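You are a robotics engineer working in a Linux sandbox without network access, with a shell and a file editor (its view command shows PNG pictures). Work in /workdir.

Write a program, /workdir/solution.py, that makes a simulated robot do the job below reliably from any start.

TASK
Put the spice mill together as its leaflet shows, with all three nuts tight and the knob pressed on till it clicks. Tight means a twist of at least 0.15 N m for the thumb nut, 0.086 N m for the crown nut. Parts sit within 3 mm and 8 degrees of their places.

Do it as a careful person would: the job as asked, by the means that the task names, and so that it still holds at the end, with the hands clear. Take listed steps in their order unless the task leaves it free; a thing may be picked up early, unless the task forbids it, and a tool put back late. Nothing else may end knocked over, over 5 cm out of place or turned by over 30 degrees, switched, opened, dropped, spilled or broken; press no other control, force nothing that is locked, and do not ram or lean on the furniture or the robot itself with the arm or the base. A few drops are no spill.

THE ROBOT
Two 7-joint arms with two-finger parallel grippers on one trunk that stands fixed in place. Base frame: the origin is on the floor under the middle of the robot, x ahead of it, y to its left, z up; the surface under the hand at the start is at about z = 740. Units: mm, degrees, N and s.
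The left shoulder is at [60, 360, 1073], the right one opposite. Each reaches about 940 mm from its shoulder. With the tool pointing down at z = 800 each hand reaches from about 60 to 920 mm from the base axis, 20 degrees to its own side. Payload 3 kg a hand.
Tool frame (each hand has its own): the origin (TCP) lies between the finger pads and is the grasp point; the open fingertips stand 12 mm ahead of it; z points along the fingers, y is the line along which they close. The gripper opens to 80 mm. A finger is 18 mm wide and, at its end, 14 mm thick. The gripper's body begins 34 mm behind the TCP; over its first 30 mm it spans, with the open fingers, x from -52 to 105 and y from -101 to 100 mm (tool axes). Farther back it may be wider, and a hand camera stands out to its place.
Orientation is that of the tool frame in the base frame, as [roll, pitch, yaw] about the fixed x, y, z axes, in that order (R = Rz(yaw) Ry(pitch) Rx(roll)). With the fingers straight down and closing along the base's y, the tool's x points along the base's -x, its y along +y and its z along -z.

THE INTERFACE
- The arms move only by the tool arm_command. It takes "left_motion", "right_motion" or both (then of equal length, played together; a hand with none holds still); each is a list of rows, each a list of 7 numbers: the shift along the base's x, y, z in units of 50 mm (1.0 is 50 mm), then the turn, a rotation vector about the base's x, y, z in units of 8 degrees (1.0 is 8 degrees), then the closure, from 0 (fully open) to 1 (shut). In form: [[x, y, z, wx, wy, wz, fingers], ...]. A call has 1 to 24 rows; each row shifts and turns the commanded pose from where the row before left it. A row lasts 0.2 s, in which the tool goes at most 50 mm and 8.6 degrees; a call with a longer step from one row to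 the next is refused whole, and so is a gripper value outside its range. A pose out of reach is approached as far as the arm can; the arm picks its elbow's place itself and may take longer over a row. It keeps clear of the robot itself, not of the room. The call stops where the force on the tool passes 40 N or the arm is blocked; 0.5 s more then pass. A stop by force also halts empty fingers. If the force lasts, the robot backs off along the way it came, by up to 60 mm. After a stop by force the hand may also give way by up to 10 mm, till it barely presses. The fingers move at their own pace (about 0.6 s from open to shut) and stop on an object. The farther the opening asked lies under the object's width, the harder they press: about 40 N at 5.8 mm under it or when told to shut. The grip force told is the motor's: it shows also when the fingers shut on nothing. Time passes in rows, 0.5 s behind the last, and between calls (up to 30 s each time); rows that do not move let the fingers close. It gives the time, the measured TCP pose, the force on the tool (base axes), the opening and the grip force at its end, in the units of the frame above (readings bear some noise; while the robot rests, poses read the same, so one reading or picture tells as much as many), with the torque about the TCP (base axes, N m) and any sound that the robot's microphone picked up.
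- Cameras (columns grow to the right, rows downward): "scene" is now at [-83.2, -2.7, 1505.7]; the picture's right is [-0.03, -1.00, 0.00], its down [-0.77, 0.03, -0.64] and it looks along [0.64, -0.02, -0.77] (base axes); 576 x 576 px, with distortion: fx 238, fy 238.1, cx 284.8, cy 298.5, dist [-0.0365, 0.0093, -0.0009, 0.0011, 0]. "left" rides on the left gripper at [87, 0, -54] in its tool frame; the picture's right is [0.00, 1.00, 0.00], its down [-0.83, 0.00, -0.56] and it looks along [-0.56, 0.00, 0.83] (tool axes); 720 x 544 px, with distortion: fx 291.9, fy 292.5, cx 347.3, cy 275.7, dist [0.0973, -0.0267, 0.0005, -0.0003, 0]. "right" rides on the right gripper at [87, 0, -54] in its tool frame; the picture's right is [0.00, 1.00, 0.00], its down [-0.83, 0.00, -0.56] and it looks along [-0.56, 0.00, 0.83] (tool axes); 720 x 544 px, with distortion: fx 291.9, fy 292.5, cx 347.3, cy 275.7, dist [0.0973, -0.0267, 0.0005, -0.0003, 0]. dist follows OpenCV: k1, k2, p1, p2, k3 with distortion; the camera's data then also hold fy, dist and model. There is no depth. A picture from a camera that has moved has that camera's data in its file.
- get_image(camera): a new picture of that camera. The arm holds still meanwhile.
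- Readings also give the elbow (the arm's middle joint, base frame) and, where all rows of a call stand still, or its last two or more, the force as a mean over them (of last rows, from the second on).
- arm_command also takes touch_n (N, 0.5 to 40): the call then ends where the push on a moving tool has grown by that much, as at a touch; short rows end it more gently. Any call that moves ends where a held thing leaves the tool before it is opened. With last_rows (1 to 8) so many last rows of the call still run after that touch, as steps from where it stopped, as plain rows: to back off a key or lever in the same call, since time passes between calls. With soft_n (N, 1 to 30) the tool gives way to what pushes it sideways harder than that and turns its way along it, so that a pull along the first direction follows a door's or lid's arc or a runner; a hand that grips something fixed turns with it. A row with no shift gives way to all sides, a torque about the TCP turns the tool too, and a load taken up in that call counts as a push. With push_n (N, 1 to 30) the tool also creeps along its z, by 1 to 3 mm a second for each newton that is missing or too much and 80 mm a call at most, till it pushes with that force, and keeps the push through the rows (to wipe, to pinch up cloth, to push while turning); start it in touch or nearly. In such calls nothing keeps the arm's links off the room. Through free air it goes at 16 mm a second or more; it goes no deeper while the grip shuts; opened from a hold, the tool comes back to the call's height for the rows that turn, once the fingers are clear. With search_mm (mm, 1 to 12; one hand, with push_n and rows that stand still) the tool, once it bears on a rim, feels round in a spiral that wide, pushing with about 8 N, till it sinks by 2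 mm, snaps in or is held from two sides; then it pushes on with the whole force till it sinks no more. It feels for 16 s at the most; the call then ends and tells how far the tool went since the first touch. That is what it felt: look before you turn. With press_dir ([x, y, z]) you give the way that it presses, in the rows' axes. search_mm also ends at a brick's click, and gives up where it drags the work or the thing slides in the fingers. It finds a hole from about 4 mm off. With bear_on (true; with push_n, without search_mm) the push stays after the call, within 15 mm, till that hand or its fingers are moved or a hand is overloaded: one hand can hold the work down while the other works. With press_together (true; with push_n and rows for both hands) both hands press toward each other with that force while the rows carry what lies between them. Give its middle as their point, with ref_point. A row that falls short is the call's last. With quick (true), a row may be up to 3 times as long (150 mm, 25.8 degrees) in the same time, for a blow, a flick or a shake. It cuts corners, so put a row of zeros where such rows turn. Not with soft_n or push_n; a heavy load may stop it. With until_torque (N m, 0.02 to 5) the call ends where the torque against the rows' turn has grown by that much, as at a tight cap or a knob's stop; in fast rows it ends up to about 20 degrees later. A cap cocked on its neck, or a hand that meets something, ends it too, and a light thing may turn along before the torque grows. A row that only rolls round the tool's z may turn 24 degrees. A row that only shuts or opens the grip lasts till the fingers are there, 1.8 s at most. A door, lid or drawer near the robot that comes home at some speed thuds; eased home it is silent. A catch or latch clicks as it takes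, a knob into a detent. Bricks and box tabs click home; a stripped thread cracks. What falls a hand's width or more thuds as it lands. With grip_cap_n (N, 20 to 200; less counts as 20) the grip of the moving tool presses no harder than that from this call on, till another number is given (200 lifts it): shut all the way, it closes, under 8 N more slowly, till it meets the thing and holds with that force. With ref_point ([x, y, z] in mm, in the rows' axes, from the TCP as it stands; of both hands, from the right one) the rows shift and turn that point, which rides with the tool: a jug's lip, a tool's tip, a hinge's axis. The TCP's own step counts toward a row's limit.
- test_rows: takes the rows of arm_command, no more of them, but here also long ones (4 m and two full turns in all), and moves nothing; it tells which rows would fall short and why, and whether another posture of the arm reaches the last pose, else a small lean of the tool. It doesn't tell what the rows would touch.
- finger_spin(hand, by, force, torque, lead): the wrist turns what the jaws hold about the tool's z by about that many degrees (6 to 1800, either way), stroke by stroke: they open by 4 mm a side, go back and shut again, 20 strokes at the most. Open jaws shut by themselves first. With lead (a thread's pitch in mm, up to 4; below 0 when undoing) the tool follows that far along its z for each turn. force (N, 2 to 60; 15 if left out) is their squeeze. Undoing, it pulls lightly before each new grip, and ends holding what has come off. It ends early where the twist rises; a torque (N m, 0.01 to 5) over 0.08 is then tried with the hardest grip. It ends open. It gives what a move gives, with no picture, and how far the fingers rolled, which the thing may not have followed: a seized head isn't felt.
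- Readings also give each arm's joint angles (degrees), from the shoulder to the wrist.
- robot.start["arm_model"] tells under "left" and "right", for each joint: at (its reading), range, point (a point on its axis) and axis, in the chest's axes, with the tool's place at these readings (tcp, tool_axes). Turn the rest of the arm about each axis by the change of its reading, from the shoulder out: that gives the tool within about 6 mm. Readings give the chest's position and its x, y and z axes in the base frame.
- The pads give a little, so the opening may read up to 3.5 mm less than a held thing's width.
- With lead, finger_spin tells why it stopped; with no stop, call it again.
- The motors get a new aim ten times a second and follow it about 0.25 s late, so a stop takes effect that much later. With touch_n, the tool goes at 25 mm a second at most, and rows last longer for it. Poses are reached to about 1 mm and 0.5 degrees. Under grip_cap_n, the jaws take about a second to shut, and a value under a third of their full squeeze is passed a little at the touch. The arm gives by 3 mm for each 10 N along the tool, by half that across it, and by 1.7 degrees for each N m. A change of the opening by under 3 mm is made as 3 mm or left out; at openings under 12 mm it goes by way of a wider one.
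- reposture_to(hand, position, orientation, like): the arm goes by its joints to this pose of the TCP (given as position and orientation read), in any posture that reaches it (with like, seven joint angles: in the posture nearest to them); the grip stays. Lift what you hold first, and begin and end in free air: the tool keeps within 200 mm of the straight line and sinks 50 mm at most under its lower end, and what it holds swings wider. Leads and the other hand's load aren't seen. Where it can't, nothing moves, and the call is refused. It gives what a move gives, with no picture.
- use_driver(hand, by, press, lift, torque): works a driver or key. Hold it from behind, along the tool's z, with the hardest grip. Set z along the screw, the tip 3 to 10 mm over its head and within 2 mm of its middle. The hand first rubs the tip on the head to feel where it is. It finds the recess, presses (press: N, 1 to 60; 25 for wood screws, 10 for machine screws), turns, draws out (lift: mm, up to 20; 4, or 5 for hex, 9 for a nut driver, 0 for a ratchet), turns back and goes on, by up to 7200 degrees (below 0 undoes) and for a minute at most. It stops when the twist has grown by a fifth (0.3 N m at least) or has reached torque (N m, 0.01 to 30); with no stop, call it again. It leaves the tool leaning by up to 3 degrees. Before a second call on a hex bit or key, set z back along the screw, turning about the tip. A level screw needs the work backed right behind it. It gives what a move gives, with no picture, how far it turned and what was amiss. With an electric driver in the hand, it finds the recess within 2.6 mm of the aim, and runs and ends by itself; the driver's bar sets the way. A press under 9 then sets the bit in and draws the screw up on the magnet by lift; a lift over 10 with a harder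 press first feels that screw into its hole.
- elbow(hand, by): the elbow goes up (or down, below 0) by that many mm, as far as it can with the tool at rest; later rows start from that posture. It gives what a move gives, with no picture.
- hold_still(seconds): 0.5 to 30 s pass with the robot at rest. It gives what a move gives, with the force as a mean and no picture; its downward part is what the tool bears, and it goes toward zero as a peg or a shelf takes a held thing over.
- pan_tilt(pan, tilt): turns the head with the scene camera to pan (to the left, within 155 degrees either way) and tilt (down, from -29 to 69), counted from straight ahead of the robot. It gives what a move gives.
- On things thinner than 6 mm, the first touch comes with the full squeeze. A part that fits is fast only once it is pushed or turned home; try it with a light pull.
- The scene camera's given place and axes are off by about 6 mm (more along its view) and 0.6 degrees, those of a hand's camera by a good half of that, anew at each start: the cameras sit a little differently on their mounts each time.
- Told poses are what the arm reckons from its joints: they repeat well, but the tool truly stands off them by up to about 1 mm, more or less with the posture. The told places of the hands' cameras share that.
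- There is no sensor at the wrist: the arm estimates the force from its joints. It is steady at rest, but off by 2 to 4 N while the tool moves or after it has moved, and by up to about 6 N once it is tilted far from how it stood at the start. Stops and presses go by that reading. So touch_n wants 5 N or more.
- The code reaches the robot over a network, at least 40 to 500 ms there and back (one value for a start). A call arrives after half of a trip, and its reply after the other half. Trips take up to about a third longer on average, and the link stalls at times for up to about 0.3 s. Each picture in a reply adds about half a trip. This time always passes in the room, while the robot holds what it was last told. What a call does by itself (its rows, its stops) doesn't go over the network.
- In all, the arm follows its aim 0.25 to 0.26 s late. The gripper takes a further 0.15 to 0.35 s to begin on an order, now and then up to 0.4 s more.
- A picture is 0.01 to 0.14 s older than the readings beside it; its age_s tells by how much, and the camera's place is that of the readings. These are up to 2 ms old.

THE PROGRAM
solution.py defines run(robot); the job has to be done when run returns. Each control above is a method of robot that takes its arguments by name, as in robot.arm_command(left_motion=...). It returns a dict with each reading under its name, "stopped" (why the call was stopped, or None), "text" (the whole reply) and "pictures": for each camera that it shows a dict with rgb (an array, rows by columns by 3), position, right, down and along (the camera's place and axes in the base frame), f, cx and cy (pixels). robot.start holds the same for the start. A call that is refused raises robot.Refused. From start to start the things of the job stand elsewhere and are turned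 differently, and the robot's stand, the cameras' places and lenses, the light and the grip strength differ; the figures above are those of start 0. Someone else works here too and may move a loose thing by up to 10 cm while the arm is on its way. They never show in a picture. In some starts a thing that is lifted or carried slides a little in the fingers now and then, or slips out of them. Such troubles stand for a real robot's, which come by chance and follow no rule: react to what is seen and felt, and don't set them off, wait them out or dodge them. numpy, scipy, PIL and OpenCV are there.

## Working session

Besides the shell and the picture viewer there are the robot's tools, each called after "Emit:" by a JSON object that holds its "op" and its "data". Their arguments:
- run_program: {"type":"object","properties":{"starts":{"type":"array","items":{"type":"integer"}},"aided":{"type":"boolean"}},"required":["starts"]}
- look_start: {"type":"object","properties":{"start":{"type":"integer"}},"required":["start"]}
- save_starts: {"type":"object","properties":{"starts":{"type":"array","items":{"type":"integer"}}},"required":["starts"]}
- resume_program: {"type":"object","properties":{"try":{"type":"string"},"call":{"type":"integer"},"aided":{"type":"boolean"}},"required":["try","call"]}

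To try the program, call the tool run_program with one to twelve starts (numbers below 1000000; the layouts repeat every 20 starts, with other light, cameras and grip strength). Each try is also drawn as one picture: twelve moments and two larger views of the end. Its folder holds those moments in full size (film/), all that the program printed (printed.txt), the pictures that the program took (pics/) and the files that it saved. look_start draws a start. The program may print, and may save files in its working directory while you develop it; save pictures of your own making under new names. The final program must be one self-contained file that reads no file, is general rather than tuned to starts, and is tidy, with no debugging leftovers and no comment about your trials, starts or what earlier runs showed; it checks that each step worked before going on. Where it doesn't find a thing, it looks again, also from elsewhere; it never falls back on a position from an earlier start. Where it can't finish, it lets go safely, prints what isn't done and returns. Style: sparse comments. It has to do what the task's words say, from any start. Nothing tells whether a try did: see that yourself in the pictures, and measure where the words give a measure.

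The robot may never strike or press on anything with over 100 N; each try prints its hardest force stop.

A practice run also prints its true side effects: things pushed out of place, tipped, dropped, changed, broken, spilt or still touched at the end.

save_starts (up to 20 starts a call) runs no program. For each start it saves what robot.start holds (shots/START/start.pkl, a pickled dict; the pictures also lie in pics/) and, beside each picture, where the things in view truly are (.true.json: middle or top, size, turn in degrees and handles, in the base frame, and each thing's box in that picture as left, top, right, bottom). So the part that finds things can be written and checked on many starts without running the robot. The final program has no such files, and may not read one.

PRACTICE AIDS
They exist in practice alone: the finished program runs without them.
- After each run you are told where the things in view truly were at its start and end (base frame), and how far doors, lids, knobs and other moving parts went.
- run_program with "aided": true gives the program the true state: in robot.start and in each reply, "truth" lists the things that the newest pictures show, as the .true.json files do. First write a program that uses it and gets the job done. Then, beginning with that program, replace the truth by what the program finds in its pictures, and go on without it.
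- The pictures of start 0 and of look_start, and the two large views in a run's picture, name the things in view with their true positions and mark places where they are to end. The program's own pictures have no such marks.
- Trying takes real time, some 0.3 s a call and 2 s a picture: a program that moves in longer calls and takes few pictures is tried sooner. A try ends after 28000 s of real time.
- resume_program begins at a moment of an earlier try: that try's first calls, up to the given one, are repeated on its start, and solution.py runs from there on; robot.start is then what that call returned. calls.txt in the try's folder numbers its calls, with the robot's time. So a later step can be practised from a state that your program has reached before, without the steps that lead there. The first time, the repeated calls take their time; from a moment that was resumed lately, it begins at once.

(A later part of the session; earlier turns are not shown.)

View /workdir/pics/t.png

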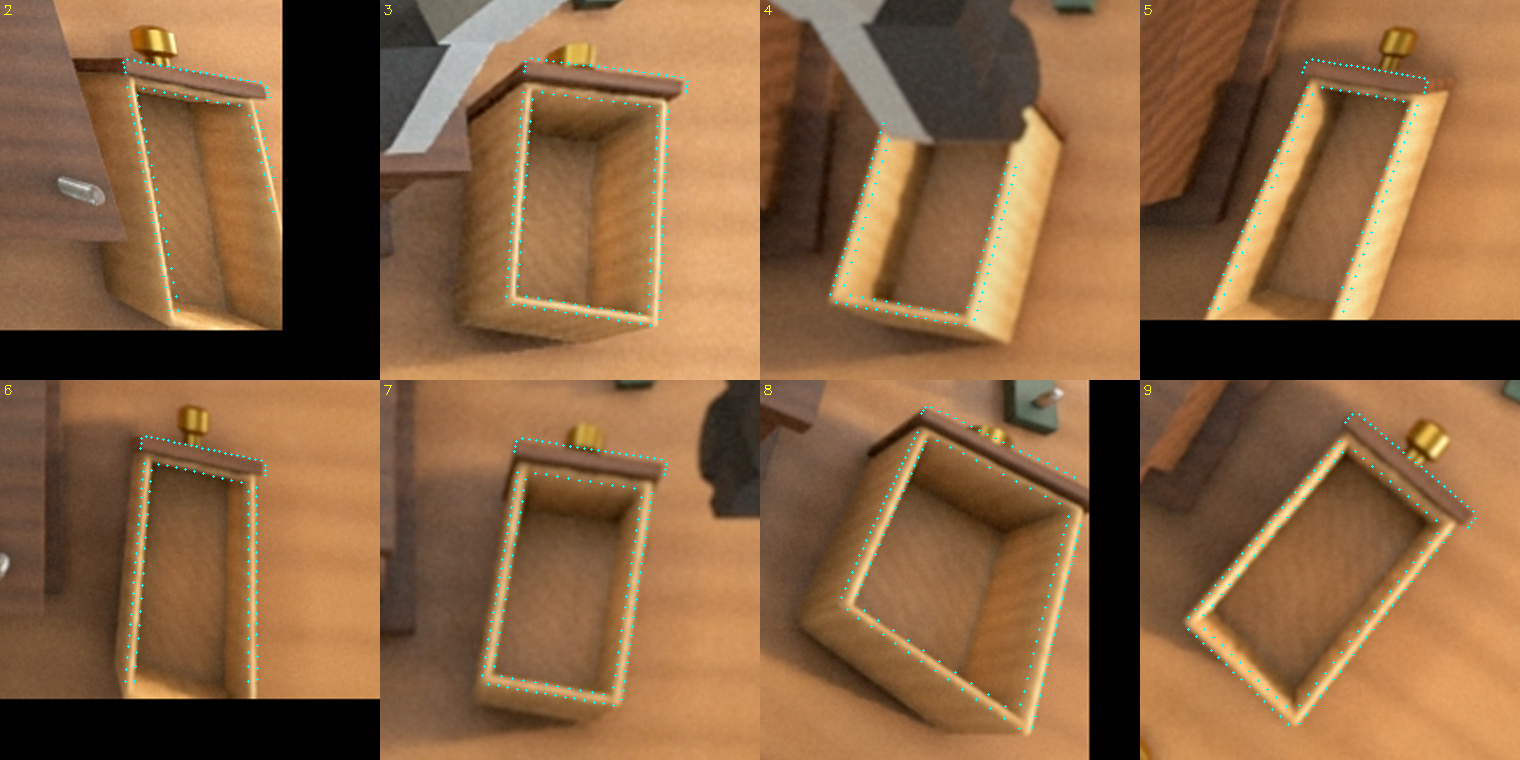

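```bash
cd /workdir && ls && wc -l src/*.py && cat src/a_shapes.py src/b_vision.py
```

```text
__pycache__
build.sh
ed.py
f1.py
f2.py
f3.py
fitlib.py
geo.py
k.py
layouts.py
lg.sh
lib.py
meas.py
mont.py
p_box.pkl
p_r.pkl
pics
rp.py
runs
shots
slides.py
slot.py
solution.py
src
src_028
start0
sv.py
sv10.py
sv11.py
sv2.py
sv3.py
sv4.py
sv5.py
sv6.py
sv7.py
sv8.py
sv9.py
t1.py
t2.py
t3.py
t4.py
t5.py
tab.py
   307 src/a_shapes.py
   210 src/b_vision.py
   158 src/c_arm.py
   126 src/d_bench.py
    35 src/dev.py
   161 src/e_chart.py
    11 src/ex1.py
    16 src/ex10.py
    41 src/ex11.py
    40 src/ex12.py
    28 src/ex13.py
    16 src/ex14.py
    19 src/ex15.py
    26 src/ex2.py
    24 src/ex3.py
    18 src/ex4.py
    17 src/ex5.py
    38 src/ex6.py
    20 src/ex7.py
    17 src/ex8.py
    11 src/ex9.py
    38 src/ex_base.py
    54 src/exlib.py
   189 src/f_survey.py
   295 src/g_hands.py
   148 src/h_box.py
   392 src/j_steps.py
     1 src/o1.py
  2456 total
"""Assembles the spice mill in the order of its leaflet. Units: mm, degrees, N."""
import collections
import functools
import heapq
import itertools

import cv2
import numpy as np
from scipy.spatial.transform import Rotation

TABLE = 740.0
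UP = np.array([0.0, 0.0, 1.0])


class Failed(Exception):
    """A step did not work."""


class Undone(Failed):
    """The step before has to be done again."""


# ---------------------------------------------------------------- poses

def frame(position=(0, 0, 0), rotation=None):
    pose = np.eye(4)
    pose[:3, 3] = position
    if rotation is not None:
        pose[:3, :3] = rotation
    return pose


def shift(x=0.0, y=0.0, z=0.0):
    return frame((x, y, z))


def turn(x=0.0, y=0.0, z=0.0):
    return frame(rotation=Rotation.from_rotvec([x, y, z], degrees=True).as_matrix())


def standing(x, y, yaw=0.0, height=0.0):
    return shift(x, y, TABLE + height) @ turn(z=yaw)


def inverse(pose):
    return frame(-pose[:3, :3].T @ pose[:3, 3], pose[:3, :3].T)


def apply(pose, points):
    return np.asarray(points, float) @ pose[:3, :3].T + pose[:3, 3]


def spot(pose):
    return pose[:3, 3].copy()


def bearing(vector):
    return float(np.degrees(np.arctan2(vector[1], vector[0])))


def yaw_of(pose):
    return bearing(pose[:3, 0])


def facing(tool):
    return bearing(tool[:3, 1]) - 90


def tilt_of(pose):
    return float(np.degrees(np.arccos(np.clip(pose[2, 2], -1, 1))))


def fallen(pose):
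    return tilt_of(pose) > 45


def lies(pose):
    return 45 < tilt_of(pose) < 135


def heading(angle):
    return np.array([np.cos(np.radians(angle)), np.sin(np.radians(angle)), 0.0])


def wrap(angle, period=360.0):
    return (angle + period / 2) % period - period / 2


def norm(vector):
    return float(np.linalg.norm(vector))


def apart(a, b):
    return norm(a[:2, 3] - b[:2, 3])


def rotation_between(a, b):
    return Rotation.from_matrix(b[:3, :3] @ a[:3, :3].T).as_rotvec(degrees=True)


def raised(pose, by):
    return shift(z=by) @ pose


def rolled(pose, by):
    return frame(spot(pose)) @ turn(z=by) @ frame(rotation=pose[:3, :3])


def lean_of(tool):
    return 180 - tilt_of(tool)


def tool_at(position, yaw, pitch=0.0):
    """The camera looks toward yaw; a positive pitch swings the fingers that way too."""
    return frame(position) @ turn(z=yaw) @ turn(y=180 - pitch)


# ---------------------------------------------------------------- shapes

class Block:
    def __init__(self, x0, x1, y0, y1, z0, z1):
        self.low, self.high = np.sort([[x0, y0, z0], [x1, y1, z1]], axis=0).astype(float)

    def distance(self, points):
        out = np.maximum(self.low - points, points - self.high)
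        return np.linalg.norm(np.maximum(out, 0), axis=-1) + np.minimum(out.max(-1), 0)

    def skin(self, step):
        lines = [np.linspace(a, b, int(np.ceil((b - a) / step)) + 1) for a, b in zip(self.low, self.high)]
        points = np.stack(np.meshgrid(*lines), -1).reshape(-1, 3)
        return points[self.distance(points) > -0.01]


class Round:
    def __init__(self, z0, z1, r0, r1=None, at=(0, 0), outline=False):
        self.z0, self.z1, self.r0, self.r1 = z0, z1, r0, r0 if r1 is None else r1
        self.at, self.outline = np.array(at, float), outline

    def distance(self, points):
        z = points[..., 2]
        radial = np.linalg.norm(points[..., :2] - self.at, axis=-1) - np.interp(z, [self.z0, self.z1], [self.r0, self.r1])
        axial = np.maximum(self.z0 - z, z - self.z1)
        return np.hypot(np.maximum(radial, 0), np.maximum(axial, 0)) + np.minimum(np.maximum(radial, axial), 0)

    def skin(self, step):
        shares = np.linspace(0, 1, int(np.ceil((self.z1 - self.z0) / step)) + 1)
        rings = [(self.r0 + (self.r1 - self.r0) * s, self.z0 + (self.z1 - self.z0) * s) for s in shares]
        return np.vstack([circle(r, z, max(6, int(6.3 * r / step)), self.at)[:, :3] for r, z in rings])

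    def silhouette(self, eye):
        away = eye[:2] - self.at
        slope = (self.r1 - self.r0) / (self.z1 - self.z0)
        cosine = (self.r0 + slope * (eye[2] - self.z0)) / max(norm(away), 1e-6)
        if abs(cosine) > 0.95:
            return []
        sides = [heading(bearing(away) + s * np.degrees(np.arccos(cosine)))[:2] for s in (1, -1)]
        count = int(np.clip((self.z1 - self.z0) / 1.5, 3, 14))
        return [line([*(self.at + u * self.r0), self.z0], [*(self.at + u * self.r1), self.z1], count) for u in sides]


def line(a, b, count=10):
    """Edge samples, each a point and its tangent."""
    a, b = np.array(a, float), np.array(b, float)
    shares = (np.arange(count)[:, None] + 0.75) / (count + 0.5)
    return np.hstack([a + (b - a) * shares, np.tile((b - a) / norm(b - a), (count, 1))])


def circle(radius, z, count=32, at=(0, 0)):
    a = np.linspace(0, 2 * np.pi, count, endpoint=False)
    return np.column_stack([at[0] + radius * np.cos(a), at[1] + radius * np.sin(a), z + 0 * a, -np.sin(a), np.cos(a), 0 * a])


def chain(corners, z, step):
    return np.vstack([line([*a, z], [*b, z], max(3, int(norm(np.subtract(a, b)) / step)))
                      for a, b in zip(corners, corners[1:])])


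def rectangle(x0, x1, y0, y1, z, step):
    return chain([(x0, y0), (x1, y0), (x1, y1), (x0, y1), (x0, y0)], z, step)


def both_ends(edges):
    return np.vstack([edges, edges * [-1, -1, 1, -1, -1, 1]])


class Shape:
    """Solids for hiding and collisions, edges for fitting; period is its symmetry about z (0: round)."""

    def __init__(self, solids, edges=(), voids=(), period=0, underside=()):
        self.solids, self.voids, self.period, self.underside = solids, voids, period, underside
        self.edges = np.vstack(edges) if len(edges) else np.zeros((0, 6))
        self.skin = np.vstack([s.skin(8) for s in solids])
        self.low, self.high = self.skin.min(0), self.skin.max(0)
        self.middle, self.height = (self.low + self.high) / 2, self.high[2]
        self.radius = np.linalg.norm(self.skin[:, :2], axis=1).max()

    def distance(self, points):
        distance = np.min([s.distance(points) for s in self.solids], axis=0)
        for void in self.voids:
            distance = np.maximum(distance, -void.distance(points))
        return distance

    def contour(self, pose, eye):
        eye = apply(inverse(pose), eye)
        sides = [e for s in self.solids if isinstance(s, Round) and s.outline for e in s.silhouette(eye)]
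        return np.vstack([self.edges, *sides, *(self.underside if fallen(pose) else ())])

    def span(self, pose):
        """The heights of its lowest and its highest point."""
        heights = apply(pose, np.vstack([s.skin(3) for s in self.solids]))[:, 2]
        return heights.min(), heights.max()


def bored(height, radius, bore):
    return Shape([Round(0, height, radius, outline=height > 10)], [circle(radius - 0.15, height, 36), circle(bore, height, 24)],
                 [Round(-1, height + 1, bore)], underside=[circle(radius - 0.15, 0, 36), circle(bore, 0, 24)])


LID = 78.0
BUSH = 64.0
TIP = 152.0
STUDS = ((58.3, -58.3), (-58.3, 58.3))
CRANK_THROW = 72.0

SHAPES = {
    'box': Shape(
        [Block(-85, 85, -85, 85, 0, 10), Block(-70, 70, -70, 70, 10, 70), Block(-76, 76, -76, 76, 70, LID)]
        + [Round(LID, 96, 3, at=s, outline=True) for s in STUDS],
        [rectangle(-76, 76, -76, 76, LID, 6), rectangle(-85, 85, -85, 85, 10, 14),
         both_ends(chain([(-23.1, 4.2), (-23.1, 23.1), (23.1, 23.1), (23.1, 4.2)], LID, 3)),
         both_ends(chain([(23.1, 4.2), (29.2, 4.2), (29.2, -4.2), (23.1, -4.2)], LID, 2)),
         circle(7.5, BUSH, 20), circle(4.5, BUSH, 14)],
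        [Block(-23.1, 23.1, -23.1, 23.1, 70, 80), Block(-29.2, 29.2, -4.2, 4.2, 70, 80),
         Block(-17, 17, -17, 17, 60, 72), Block(-30.3, 30.3, -71, 36, 10, 48)], period=180),
    'drawer': Shape(
        [Block(-29, 29, 0, 100, 0, 35), Block(-32, 32, -8, 0, 0, 39.5), Block(-9, 9, -29, -8, 10, 28)],
        [chain([(29, 2), (29, 100), (-29, 100), (-29, 2)], 35, 4), rectangle(-25, 25, 4, 96, 35, 5),
         chain([(32, 0), (32, -8), (-32, -8), (-32, 0)], 39.5, 3)],
        [Block(-25, 25, 4, 96, 4, 40)], period=360),
    'drawer knob': Shape([Round(0, 8, 3, outline=True), Round(8, 19, 9.5, outline=True)], [circle(9.5, 8, 24), circle(9.5, 19, 24)]),
    'block': Shape([Block(-30, 30, -30, 30, 0, 22)], [rectangle(-30, 30, -30, 30, 22, 4)], period=90),
    'spindle': Shape(
        [Round(0, 16, 4.2, outline=True), Round(16, 18, 7.5), Round(18, 84, 4.5, outline=True),
         Block(-3.2, 3.2, -3.2, 3.2, 84, 92), Round(92, 103, 2.9, outline=True)],
        [circle(7.5, 18, 24)], period=90, underside=[circle(7.5, 16, 24), circle(4.2, 0, 12), circle(2.9, 103, 12)]),
    'square': Shape(
        [Block(-3.2, 3.2, -3.2, 3.2, 85, 92), Round(92, 103, 2.9, outline=True)],
        [rectangle(-3.2, 3.2, -3.2, 3.2, 92, 0.8)]
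        + [line((x, y, 85.5), (x, y, 92), 7) for x in (-3.2, 3.2) for y in (-3.2, 3.2)], period=90),
    'cone': Shape([Round(0, 6, 14.9), Round(6, 20, 14.9, 11.5, outline=True)],
                  [circle(11.5, 20, 36), circle(4.75, 20, 24), circle(14.9, 0, 20)], [Round(-1, 21, 4.75)],
                  underside=[circle(14.9, 0, 21), circle(4.75, 0, 24)]),
    'ring': Shape(
        [Round(0, 16, 22.3), Block(-28.1, 28.1, -3.55, 3.55, 0, 8)],
        [circle(22.2, 16, 44), circle(16.65, 16, 36),
         both_ends(chain([(22.5, 3.55), (28.1, 3.55), (28.1, -3.55), (22.5, -3.55)], 7.8, 1.2))],
        [Round(-1, 17, 16.65)], period=180),
    'spacer': bored(20, 8, 4.7),
    'hopper': Shape(
        [Round(0, 3, 34), Round(3, 34, 26, 43.6), Block(-93.4, 93.4, -10.9, 10.9, 0, 3.4),
         Block(-40, 40, -6, 6, 30, 36), Round(30, 42, 10.5)],
        [circle(43.6, 34.2, 44), circle(40.5, 34.2, 36), circle(10.5, 41.8, 24), circle(4.85, 41.8, 20),
         both_ends(chain([(46, 10.9), (93.4, 10.9), (93.4, -10.9), (46, -10.9)], 3.4, 3.5)),
         both_ends(circle(3.9, 3.4, 12, (82.5, 0))),
         both_ends(line((13, 6, 36), (38, 6, 36), 7)), both_ends(line((13, -6, 36), (38, -6, 36), 7))],
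        [Round(3, 34.1, 23, 40.5)], period=180),
    'thumb nut': Shape([Round(0, 4, 6), Round(4, 14, 12.2, outline=True)], [circle(12.1, 14, 36), circle(2.8, 14, 20)],
                       underside=[circle(12.1, 4, 36), circle(6, 0, 28), circle(2.8, 0, 20)]),
    'washer': bored(5, 11, 4.7),
    'collar': bored(8, 18.8, 4.75),
    'crank': Shape(
        [Block(-10, 82, -9, 9, 0, 8), Round(8, 20, 3, at=(CRANK_THROW, 0), outline=True)],
        [rectangle(-10, 82, -9, 9, 7.8, 2.5), rectangle(-3.5, 3.5, -3.5, 3.5, 8, 1.4)], period=360),
    'crown nut': Shape([Round(0, 12, 11.4, outline=True), Round(12, 16, 10.5, 8.5), Round(16, 19, 8.5, 3)],
                       [circle(11.3, 12, 40), circle(11.4, 0, 24)], underside=[circle(2.8, 0, 16)]),
    'knob': Shape(
        [Round(0, 13, 9.3, outline=True), Round(13, 18, 9.3, 13, outline=True),
         Round(18, 29, 13, outline=True), Round(29, 34, 13, 7.6, outline=True)],
        [circle(9.2, 0, 20), circle(3, 0, 10), circle(9.3, 13, 16), circle(13, 29, 20), circle(7.6, 34, 16)]),
}


WRIST = Shape([Round(-70, -35, 45, 75), Round(-35, 70, 75)])
FAR = 30.0


def gap(a, pose_a, b, pose_b):
    """The distance between two shapes, counted up to FAR."""
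    least = FAR
    for one, other, relative in ((a, b, inverse(pose_b) @ pose_a), (b, a, inverse(pose_a) @ pose_b)):
        points = apply(relative, one.skin)
        points = points[((points > other.low - FAR) & (points < other.high + FAR)).all(1)]
        if len(points):
            least = min(least, float(other.distance(points).min()))
    return least


@functools.lru_cache(None)
def hand_shape(width):
    """The gripper in its tool frame: z runs along the fingers."""
    w = width / 2
    fingers = [b for s in (1, -1) for b in (
        Block(-9, 9, s * w, s * (w + 14), -5, 12), Block(-9.5, 9.5, s * (w + 9), s * (w + 21), -15, -5),
        Block(-10.5, 10.5, s * (w + 12), s * (w + 27), -34, -15))]
    return Shape(fingers + [
        Block(-21, 21, -101, 101, -105, -34), Block(-53, -21, -17, 17, -82, -43), Block(21, 75, -6, 6, -97, -70),
        Block(73, 110, -16, 16, -84, -47), Round(-250, -105, 47)])


# ---------------------------------------------------------------- fitting shapes to pictures

MARCH = np.concatenate([[1.0, 1.8, 2.8, 4.0], np.arange(6.0, 130.0, 3.0)])
GAIN = np.float32(10000)


def edge_tensor(image, blur):
    gx, gy = (cv2.Sobel(image, cv2.CV_32F, *order, scale=0.125) for order in ((1, 0), (0, 1)))
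    return cv2.GaussianBlur(np.dstack([cv2.transform(t, np.ones((1, 3))) for t in (gx * gx, gx * gy, gy * gy)]), (0, 0), blur)


class View:
    """One picture of a hand's camera; hiders are (shape, pose) that stand in the way."""

    def __init__(self, picture, arm):
        self.picture, self.arm, self.tool = picture, arm, arm.pose
        self.hand = [(hand_shape(round(arm.width)), self.tool)]
        self.hiders = []
        self.told = frame(picture['position'], np.column_stack([picture['right'], picture['down'], picture['along']]))
        self.pose = self.told @ arm.mount
        self.size = np.array(picture['rgb'].shape[1::-1])
        image = cv2.GaussianBlur(np.log(picture['rgb'].astype(np.float32) + 25), (0, 0), 0.7)
        self.image = (image * GAIN).astype(np.uint16)
        self.floor = 0.025 + 2 * float(np.median(np.linalg.norm(np.diff(image[::4], axis=1), axis=2)))

    def pixels(self, points):
        p = (points - self.pose[:3, 3]) @ self.pose[:3, :3]
        depth = np.maximum(p[..., 2], 1.0)
        x, y = np.clip(p[..., 0] / depth, -1.7, 1.7), np.clip(p[..., 1] / depth, -1.4, 1.4)
        k1, k2, p1, p2, k3 = self.picture['dist']
        r2 = x * x + y * y
        r = np.minimum(r2, 2.6)
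        radial = 1 + r * (k1 + r * (k2 + r * k3))
        u = self.picture['f'] * (x * radial + 2 * p1 * x * y + p2 * (r2 + 2 * x * x)) + self.picture['cx']
        v = self.picture['fy'] * (y * radial + p1 * (r2 + 2 * y * y) + 2 * p2 * x * y) + self.picture['cy']
        return np.stack([u, v], -1)

    def within(self, pixels):
        return ((pixels > 4) & (pixels < self.size - 5)).all(-1)

    def sample(self, pixels, image=None):
        image = self.image if image is None else image
        flat = pixels.reshape(-1, 2).astype(np.float32)
        if not len(flat):
            return np.zeros((*pixels.shape[:-1], image.shape[2]), np.float32)
        padded = np.resize(flat, (-(-len(flat) // 512) * 512, 2)).reshape(-1, 512, 2)
        values = cv2.remap(image, padded, None, cv2.INTER_LINEAR, borderMode=cv2.BORDER_REPLICATE)
        values = values.reshape(-1, image.shape[2])[:len(flat)].reshape(*pixels.shape[:-1], image.shape[2])
        return values / GAIN if image is self.image else values

    def scale(self, point):
        """Millimetres per pixel at a point."""
        return max(float((point - spot(self.pose)) @ self.pose[:3, 2]), 30.0) / self.picture['f']

    def wood(self):
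        """The table's colour in this picture."""
        points = np.stack(np.meshgrid(np.arange(350, 800, 8), np.arange(-380, 300, 8), [TABLE]), -1).reshape(-1, 3)
        pixels = self.pixels(points)
        pixels = pixels[self.within(pixels)]
        colours = self.sample(pixels[self.mask()[tuple(pixels.astype(int).T[::-1])] > 0])
        return np.median(colours if len(colours) else self.image.reshape(-1, 3) / GAIN, axis=0)

    def tint(self, colours):
        return (colours - self.wood) @ np.float32([[1, -0.5, 1 / 3], [0, 1, 1 / 3], [-1, -0.5, 1 / 3]])

    def mask(self):
        """1 at the pixels that neither the hand nor a hider covers."""
        mask = np.pad(np.ones(self.size[::-1] - 24, np.uint8), 12)
        for shape, pose in self.hand + self.hiders:
            for solid in shape.solids:
                points = apply(pose, solid.skin(12))
                points = points[(points - spot(self.pose)) @ self.pose[:3, 2] > 15]
                if len(points) > 2:
                    hull = cv2.convexHull(self.pixels(points).astype(np.int32))
                    cv2.fillConvexPoly(mask, hull, 0)
                    cv2.polylines(mask, [hull], True, 0, int(np.clip(8 / self.scale(points.mean(0)), 4, 30)))
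        return mask

    def sees(self, points, own=None):
        eye = spot(self.pose)
        rays = eye - points
        length = np.linalg.norm(rays, axis=1, keepdims=True)
        rays = rays / length
        seen = self.within(self.pixels(points))
        if own is not None:
            shape, pose = own
            seen &= shape.distance(apply(inverse(pose), points[:, None] + MARCH[:, None] * rays[:, None])).min(1) > -0.45
        shares = np.linspace(0, 1, 40)[:, None]
        for shape, pose in self.hand + self.hiders:
            local, local_eye = apply(inverse(pose), points), apply(inverse(pose), eye)
            way = (local_eye - local) / length
            ends = (np.stack([shape.low - 1, shape.high + 1])[:, None] - local) / np.where(way == 0, 1e-9, way)
            near = np.maximum(ends.min(0).max(1), 1.5)
            far = np.minimum(ends.max(0).min(1), length[:, 0] - 32)
            hit = seen & (far > near)
            if hit.any():
                steps = near[hit, None, None] + shares * (far - near)[hit, None, None]
                seen[hit] = shape.distance(local[hit, None] + steps * way[hit, None]).min(1) > 0.3
        return seen

    def edges(self, shape, pose):
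        """The shape's edge samples that show in this picture, in the shape's frame."""
        edges = shape.contour(pose, spot(self.pose))
        return edges[self.sees(apply(pose, edges[:, :3]), (shape, pose))]

    def normals(self, points, tangents):
        pixels = self.pixels(points)
        along = self.pixels(points + 0.1 * tangents) - pixels
        along /= np.linalg.norm(along, axis=-1, keepdims=True) + 1e-9
        return pixels, np.stack([-along[..., 1], along[..., 0]], -1)

    def strength(self, pixels, normals, blur):
        """From 0 to 1: how clearly an edge with these normals runs through these pixels."""
        corners = np.clip([pixels.reshape(-1, 2).min(0) - 14, pixels.reshape(-1, 2).max(0) + 14], [[0], [8]], self.size - [[8], [0]])
        (left, top), (right, bottom) = corners.astype(int)
        tensor = edge_tensor(self.image[top:bottom, left:right] / GAIN, blur)
        xx, xy, yy = np.moveaxis(self.sample(pixels - (left, top), tensor), -1, 0)
        across = xx * normals[..., 0] ** 2 + 2 * xy * normals[..., 0] * normals[..., 1] + yy * normals[..., 1] ** 2
        across, along = np.sqrt(np.maximum(across, 0)), np.sqrt(np.maximum(xx + yy - across, 0))
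        return np.maximum(across - along, 0) / (across + 2 * self.floor) * self.within(pixels)

    def snap(self, pixels, normals, reach):
        """The offset along each normal to the nearest clear edge, and a weight for it."""
        offsets = np.arange(-reach - 1, reach + 1.01, 0.5)
        along = normals[:, None, ::-1] * [1, -1]
        track = pixels[:, None] + offsets[:, None] * normals[:, None]
        profile = sum(self.sample(track + k * along) for k in (-1, 0, 1)) / 3
        slope, offsets = np.linalg.norm(profile[:, 2:] - profile[:, :-2], axis=2), offsets[1:-1]
        peak = (slope[:, 1:-1] >= slope[:, :-2]) & (slope[:, 1:-1] >= slope[:, 2:])
        best = np.argmax(peak * slope[:, 1:-1] * np.exp(-0.5 * (offsets[1:-1] / (0.7 * reach)) ** 2), 1)
        rows = np.arange(len(best))
        a, b, c = (slope[rows, best + k] for k in range(3))
        found = offsets[best + 1] + 0.5 * np.clip(0.5 * (a - c) / (a - 2 * b + c - 1e-9), -1, 1)
        return found, peak[rows, best] * np.clip((b - 0.5 * self.floor) / (1.5 * self.floor), 0, 1)


def rate(views, shape, pose, moves, blur):
    """The edge score of the shape after each of the moves, which are poses in its own frame."""
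    total, count = np.zeros(len(moves)), 0
    poses = pose @ np.asarray(moves)
    for view in views:
        edges = view.edges(shape, pose)
        if len(edges) < 8:
            continue
        points = edges[:, :3] @ poses[:, :3, :3].transpose(0, 2, 1) + poses[:, None, :3, 3]
        tangents = edges[:, 3:] @ poses[:, :3, :3].transpose(0, 2, 1)
        total += view.strength(*view.normals(points, tangents), blur).sum(1)
        count += len(edges)
    return total / max(count, 40)


def sweep(views, shape, pose, reach, step, yaws=(0,), axes=np.eye(3)[:2]):
    """The best pose on a grid along two axes and over the yaws, with its score."""
    offsets = np.arange(-np.floor(reach / step), np.floor(reach / step) + 1) * step
    grid = np.array([a * axes[0] + b * axes[1] for a in offsets for b in offsets if np.hypot(a, b) <= reach + step / 2])
    blur = round(float(np.clip(0.5 * step / min(v.scale(spot(pose)) for v in views), 0.6, 4)) * 2) / 2
    best = (-1.0, pose)
    for yaw in yaws:
        pivot = apply(pose, shape.middle)
        start = frame(pivot) @ turn(z=yaw) @ frame(-pivot) @ pose
        moves = np.tile(np.eye(4), (len(grid), 1, 1))
        moves[:, :3, 3] = grid @ start[:3, :3]
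        scores = rate(views, shape, start, moves, blur)
        if scores.max() > best[0]:
            best = (float(scores.max()), start @ moves[scores.argmax()])
    return best[1], best[0]


UPRIGHT = (20, 20, 0.7, 0.01, 0.01, 20)


def refine(views, shape, pose, spread, axes=np.eye(3), pivot=(0, 0, 0), reaches=(3, 2, 1.5, 1.5), mount=False):
    """Fits the pose to the edges. spread holds the prior's three shifts and turns along axes; with mount, the
    camera's seat is fitted too. Returns the pose and the share of the edge samples that found their edge."""
    weight = 1 / np.square([*spread] + ([3, 3, 3, 0.4, 0.4, 0.4] if mount else []))
    total, support = np.zeros(len(weight)), 0.0
    for reach in reaches:
        centre = apply(pose, pivot)
        rows, gaps, trust = [], [], []
        for view in views:
            edges = view.edges(shape, pose)
            if not len(edges):
                continue
            points = apply(pose, edges[:, :3])
            pixels, normals = view.normals(points, edges[:, 3:] @ pose[:3, :3].T)
            found, clear = view.snap(pixels, normals, reach)
            pull = np.column_stack([((view.pixels(points + 0.1 * e) - pixels) * normals).sum(1) * 10 for e in np.eye(3)])
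            row = [pull @ axes, np.radians(np.cross(points - centre, pull)) @ axes]
            if mount:
                row += [-pull @ view.pose[:3, :3], -np.radians(np.cross(points - spot(view.pose), pull)) @ view.pose[:3, :3]]
            rows.append(np.hstack(row))
            gaps.append(found)
            trust.append(clear)
        if sum(map(len, rows)) < 12:
            return pose, 0.0
        rows, gaps, trust = np.vstack(rows), np.concatenate(gaps), np.concatenate(trust)
        step = np.zeros(len(weight))
        for _ in range(6):
            w = trust / (1 + ((gaps - rows @ step) / (reach / 3)) ** 2)
            step = np.linalg.solve(rows.T @ (rows * w[:, None]) + np.diag(weight), rows.T @ (w * gaps) - weight * total)
        total += step
        support = float((trust * (abs(gaps - rows @ step) < 0.9)).sum() / max(len(trust), 30))
        pose = frame(centre + axes @ step[:3]) @ turn(*(axes @ step[3:6])) @ frame(-centre) @ pose
        if mount:
            for view in views:
                view.pose = view.pose @ frame(step[6:9]) @ turn(*step[9:])
    return pose, support
```

```bash
cd /workdir && cat src/c_arm.py src/d_bench.py
```

```text
# ---------------------------------------------------------------- one arm

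SHOULDERS = {'left': np.array([60.0, 360.0, 1073.0]), 'right': np.array([60.0, -360.0, 1073.0])}
OPEN = 80.0


class Arm:
    def __init__(self, robot, side):
        self.robot, self.side = robot, side
        self.sign = 1 if side == 'left' else -1
        self.shoulder = SHOULDERS[side]
        self.reading = robot.start
        self.aim = self.pose
        self.opening = OPEN
        self.mount = np.eye(4)
        self.stopped = None
        self.other = None
        self.load = self.grasp = self.hold = self.sight = self.origin = None
        self.parked = self.clicked = False

    @property
    def pose(self):
        rotation = Rotation.from_euler('xyz', self.reading[self.side + '_orientation'], degrees=True)
        return frame(self.reading[self.side + '_position'], rotation.as_matrix())

    @property
    def force(self):
        return np.array(self.reading[self.side + '_contact_force'], float)

    @property
    def torque(self):
        return np.array(self.reading[self.side + '_ft_torque'], float)

    @property
    def width(self):
        return float(self.reading[self.side + '_grip_width'])

    def wrist_angle(self, pose):
        """The turn of the last joint, about; it ranges from -209 to 119."""
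        wrist = spot(pose) - 150 * pose[:3, 2]
        return wrap(self.sign * (facing(pose) - bearing(wrist - self.shoulder)) + 45) - 45

    def wrist(self, pose):
        along = pose[:3, 2]
        flange = spot(pose) - 207 * along
        inward = self.shoulder - flange
        inward -= (inward @ along) * along
        return flange + 88 * inward / norm(inward)

    def reaches(self, pose, margin=8.0, roll=0.0):
        stretch = norm(self.wrist(pose) - self.shoulder)
        return 260 < stretch < 712 - margin and abs(self.wrist_angle(pose) + 45) + roll < 160 - min(margin, 8)

    def strain(self, pose):
        """How awkward the pose is: a twisted wrist, a stretched arm, fingers that point back at the robot."""
        backward = max(-pose[:3, 2] @ heading(bearing(spot(pose) - self.shoulder)), 0)
        return abs(self.wrist_angle(pose) + 30) / 40 + norm(self.wrist(pose) - self.shoulder) / 150 + 12 * backward

    def rows(self, start, poses):
        steps = [[*((spot(b) - spot(a)) / 50), *(rotation_between(a, b) / 8)] for a, b in zip([start] + poses, poses)]
        return [[0.0 if abs(v) < 1e-6 else float(v) for v in step] + [1 - self.opening / OPEN] for step in steps]

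    def call(self, name, **arguments):
        self.reading = self.other.reading = getattr(self.robot, name)(**arguments)
        self.stopped = self.reading['stopped']
        self.clicked |= any(line.startswith('heard') and 'thud' not in line for line in self.reading['text'].splitlines())
        if self.stopped:
            self.other.aim = self.other.pose

    def play(self, poses, opening=None, **options):
        """Runs through the poses, a row each. Returns whether it got to the end."""
        if opening is not None:
            self.opening = float(np.clip(opening, 0, OPEN))
        for first in range(0, len(poses), 24):
            batch = poses[first:first + 24]
            self.call('arm_command', **{self.side + '_motion': self.rows(self.aim, batch)}, **options)
            self.aim, self.parked = batch[-1], False
            short = self.side + ' hand out of reach' in self.reading['text']
            if self.stopped or short or 'push_n' in options or 'soft_n' in options:
                self.aim = self.pose
            if self.stopped or short:
                return False
        return True

    def way(self, start, goal, step=45.0):
        """Poses from start to goal in a straight line, the wrist turning the way that its joint allows."""
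        yaws = [facing(start), facing(goal)]
        swing = wrap(bearing(spot(goal) - self.shoulder) - bearing(spot(start) - self.shoulder))
        about = self.sign * (self.wrist_angle(goal) - self.wrist_angle(start)) + swing
        yaw = about + wrap(yaws[1] - yaws[0] - about)
        leans = [turn(z=-y) @ frame(rotation=p[:3, :3]) for y, p in zip(yaws, (start, goal))]
        lean = rotation_between(*leans)
        travel = spot(goal) - spot(start)
        count = int(max(1, np.ceil(norm(travel) / step), np.ceil((abs(yaw) + norm(lean)) / 8.2)))
        return [frame(spot(start) + travel * s) @ turn(z=yaws[0] + yaw * s) @ turn(*(lean * s)) @ leans[0]
                for s in np.arange(1, count + 1) / count]

    def move(self, *goals, step=45.0, opening=None, **options):
        poses, start = [], self.aim
        for goal in goals:
            poses += self.way(start, goal, step)
            start = goal
        return self.play(poses, opening, **options)

    def slide(self, offset, **options):
        return self.move(frame(offset) @ self.aim, **options)

    def ease(self, goal, touch):
        """Goes to goal by touch. The force is read roughly, so a stop counts only where another try gets no farther."""
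        for _ in range(5):
            before = spot(self.pose)
            if self.move(goal, touch_n=touch):
                return True
            if self.load:
                self.check_grip()
            if norm(spot(self.pose) - before) < 1.5:
                break
        return norm(spot(self.pose) - spot(goal)) < 1.2

    def settle(self, goal, within=0.25, tries=5):
        """Works off what joint friction leaves of the way to goal, sideways and in the turn."""
        for _ in range(tries):
            gap, twist = spot(goal) - spot(self.pose), rotation_between(self.pose, goal)
            if norm(gap[:2]) < within and abs(gap[2]) < 0.8 and norm(twist) < 0.4:
                break
            twist = np.clip(twist, -2, 2) * (0.7 if norm(twist) > 0.25 else 0)
            aim = frame(spot(self.aim) + 0.8 * np.clip(gap, -3, 3)) @ turn(*twist) @ frame(rotation=self.aim[:3, :3])
            self.play([aim, aim])

    def grip(self, opening, **options):
        self.play([self.aim], opening, **options)
        for _ in range(3):
            width = self.width
            self.play([self.aim])
            if abs(self.width - width) < 0.3:
                break
        return self.width

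    def check_grip(self):
        if self.width < self.grasp.span / 2:
            raise Failed('the %s has left the fingers' % self.load.name)

    def rolls(self, start, by):
        return [rolled(start, by * share) for share in np.linspace(0, 1, int(abs(by) / 22) + 2)[1:]]

    def regrip(self, opening, drop, roll, cap):
        """Opens, sinks, rolls back and shuts again."""
        poses = [self.aim, raised(self.aim, -drop)]
        poses += self.rolls(poses[-1], roll)
        self.opening = opening
        rows = self.rows(self.aim, poses) + [[0.0] * 6 + [1.0]]
        self.call('arm_command', **{self.side + '_motion': rows}, grip_cap_n=cap)
        self.aim, self.opening = self.pose if self.stopped else poses[-1], 0.0

    def view(self):
        return View(self.robot.get_image(camera=self.side)['pictures'][self.side], self)


# ---------------------------------------------------------------- the table and what stands on it

class Thing:
    def __init__(self, name, pose, shape=None):
        self.name, self.pose, self.shape = name, pose, shape or SHAPES[name]
        self.seat = None
        self.caught = False

    @property
    def middle(self):
        return apply(self.pose, self.shape.middle)

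    @property
    def top(self):
        return self.shape.span(self.pose)[1] - TABLE


class Bench:
    """Knows where things are and moves the arms among them."""

    CRUISE = TIP + 16

    def __init__(self, robot):
        self.robot = robot
        self.arms = [Arm(robot, 'left'), Arm(robot, 'right')]
        self.arms[0].other, self.arms[1].other = self.arms[::-1]
        self.things, self.fixtures = [], []
        self.targets, self.slides = {}, collections.Counter()

    def named(self, name):
        return [t for t in self.things if t.name == name]

    def loose(self, name):
        things = [t for t in self.named(name) if t.seat is None]
        if not things:
            raise Failed('the %s is not to be seen' % name)
        return things[0]

    @property
    def box(self):
        return self.loose('box')

    @property
    def mill(self):
        return [self.box] + [t for t in self.things if t.seat is not None]

    @property
    def movable(self):
        return [t for t in self.things if t.seat is None and t.name not in ('box', 'block', 'spindle')]

    def forget(self, thing):
        self.things = [t for t in self.things if t is not thing]

    def set_box(self, pose):
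        self.box.pose = pose
        for thing in self.mill[1:]:
            thing.pose = pose @ thing.seat

    def obstacles(self, skip=()):
        held = [arm.load for arm in self.arms]
        return [t for t in self.things + self.fixtures if t not in skip and t not in held]

    def room(self, shape, pose, skip=()):
        return min([FAR] + [gap(shape, pose, t.shape, t.pose) for t in self.obstacles(skip)
                            if apart(pose, t.pose) < norm(shape.high - shape.low) + t.shape.radius + 2 * FAR])

    def clearance(self, arm, tool, opening, skip=()):
        """The distance of hand and wrist from everything else; only the fingers may come near the table."""
        hand, wrist = hand_shape(round(opening)), arm.wrist(tool)
        bulk = apply(tool, hand.skin[hand.skin[:, 2] < -30])
        return min(bulk[:, 2].min() - TABLE + 2, wrist[2] - 65 - TABLE,
                   self.room(hand, tool, skip), self.room(WRIST, frame(wrist), skip))

    def lowest(self, arm, tool):
        points = [apply(tool, hand_shape(round(arm.opening)).skin)]
        if arm.load:
            points.append(apply(tool @ arm.hold, arm.load.shape.skin))
        return np.vstack(points)[:, 2].min() - TABLE

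    def passable(self, arm, poses, margin):
        return all(arm.reaches(p, -4) and self.clearance(arm, p, arm.opening) > margin
                   and (not arm.load or self.room(arm.load.shape, p @ arm.hold) > margin) for p in poses)

    def route(self, arm, goal):
        """Corner poses of a free way to goal: up, across and down."""
        start = arm.aim
        floor = max(start[2, 3], goal[2, 3])
        if apart(start, goal) > 70:
            floor = max([floor] + [p[2, 3] + self.CRUISE - self.lowest(arm, p) for p in (start, goal)])
        for margin, back, lift in itertools.product((15, 6), (0, 60, 140), (0, 30, 70, 120)):
            ends = [raised(p, floor + lift - p[2, 3]) for p in (start, goal)]
            inner = [frame(back * heading(bearing(arm.shoulder - spot(p)))) @ p for p in ends] if back else []
            corners = [ends[0], *inner, ends[1]]
            if self.passable(arm, [p for a, b in zip(corners, corners[1:]) for p in arm.way(a, b, 30)][:-1], margin):
                return corners + [goal]
        raise Failed('there is no free way for the %s hand' % arm.side)

    def travel(self, arm, goal, opening=None, alone=True):
        if alone:
            self.park(arm.other)
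        if opening is not None:
            arm.opening = opening
        if not arm.move(*self.route(arm, goal)):
            raise Failed('the %s hand was stopped on its way: %s' % (arm.side, arm.stopped or 'out of reach'))

    def rise(self, arm):
        """Lifts the hand clear of everything."""
        height = self.CRUISE + 10 - self.lowest(arm, arm.aim)
        if height > 0:
            arm.slide([0, 0, height], step=25)

    def park(self, arm):
        if not arm.parked:
            self.travel(arm, tool_at([430, 440 * arm.sign, TABLE + 280], 0), alone=False)
            arm.parked = True

    def hide(self, views, target, skip=()):
        """Tells the views what may stand between them and the target."""
        for view in views:
            view.hiders = [(t.shape, t.pose) for t in self.things
                           if t is not target and t not in skip and t not in [a.load for a in self.arms]]
            if view.arm.load and view.arm.load is not target:
                view.hiders.append((view.arm.load.shape, view.tool @ view.arm.hold))
        return views
```

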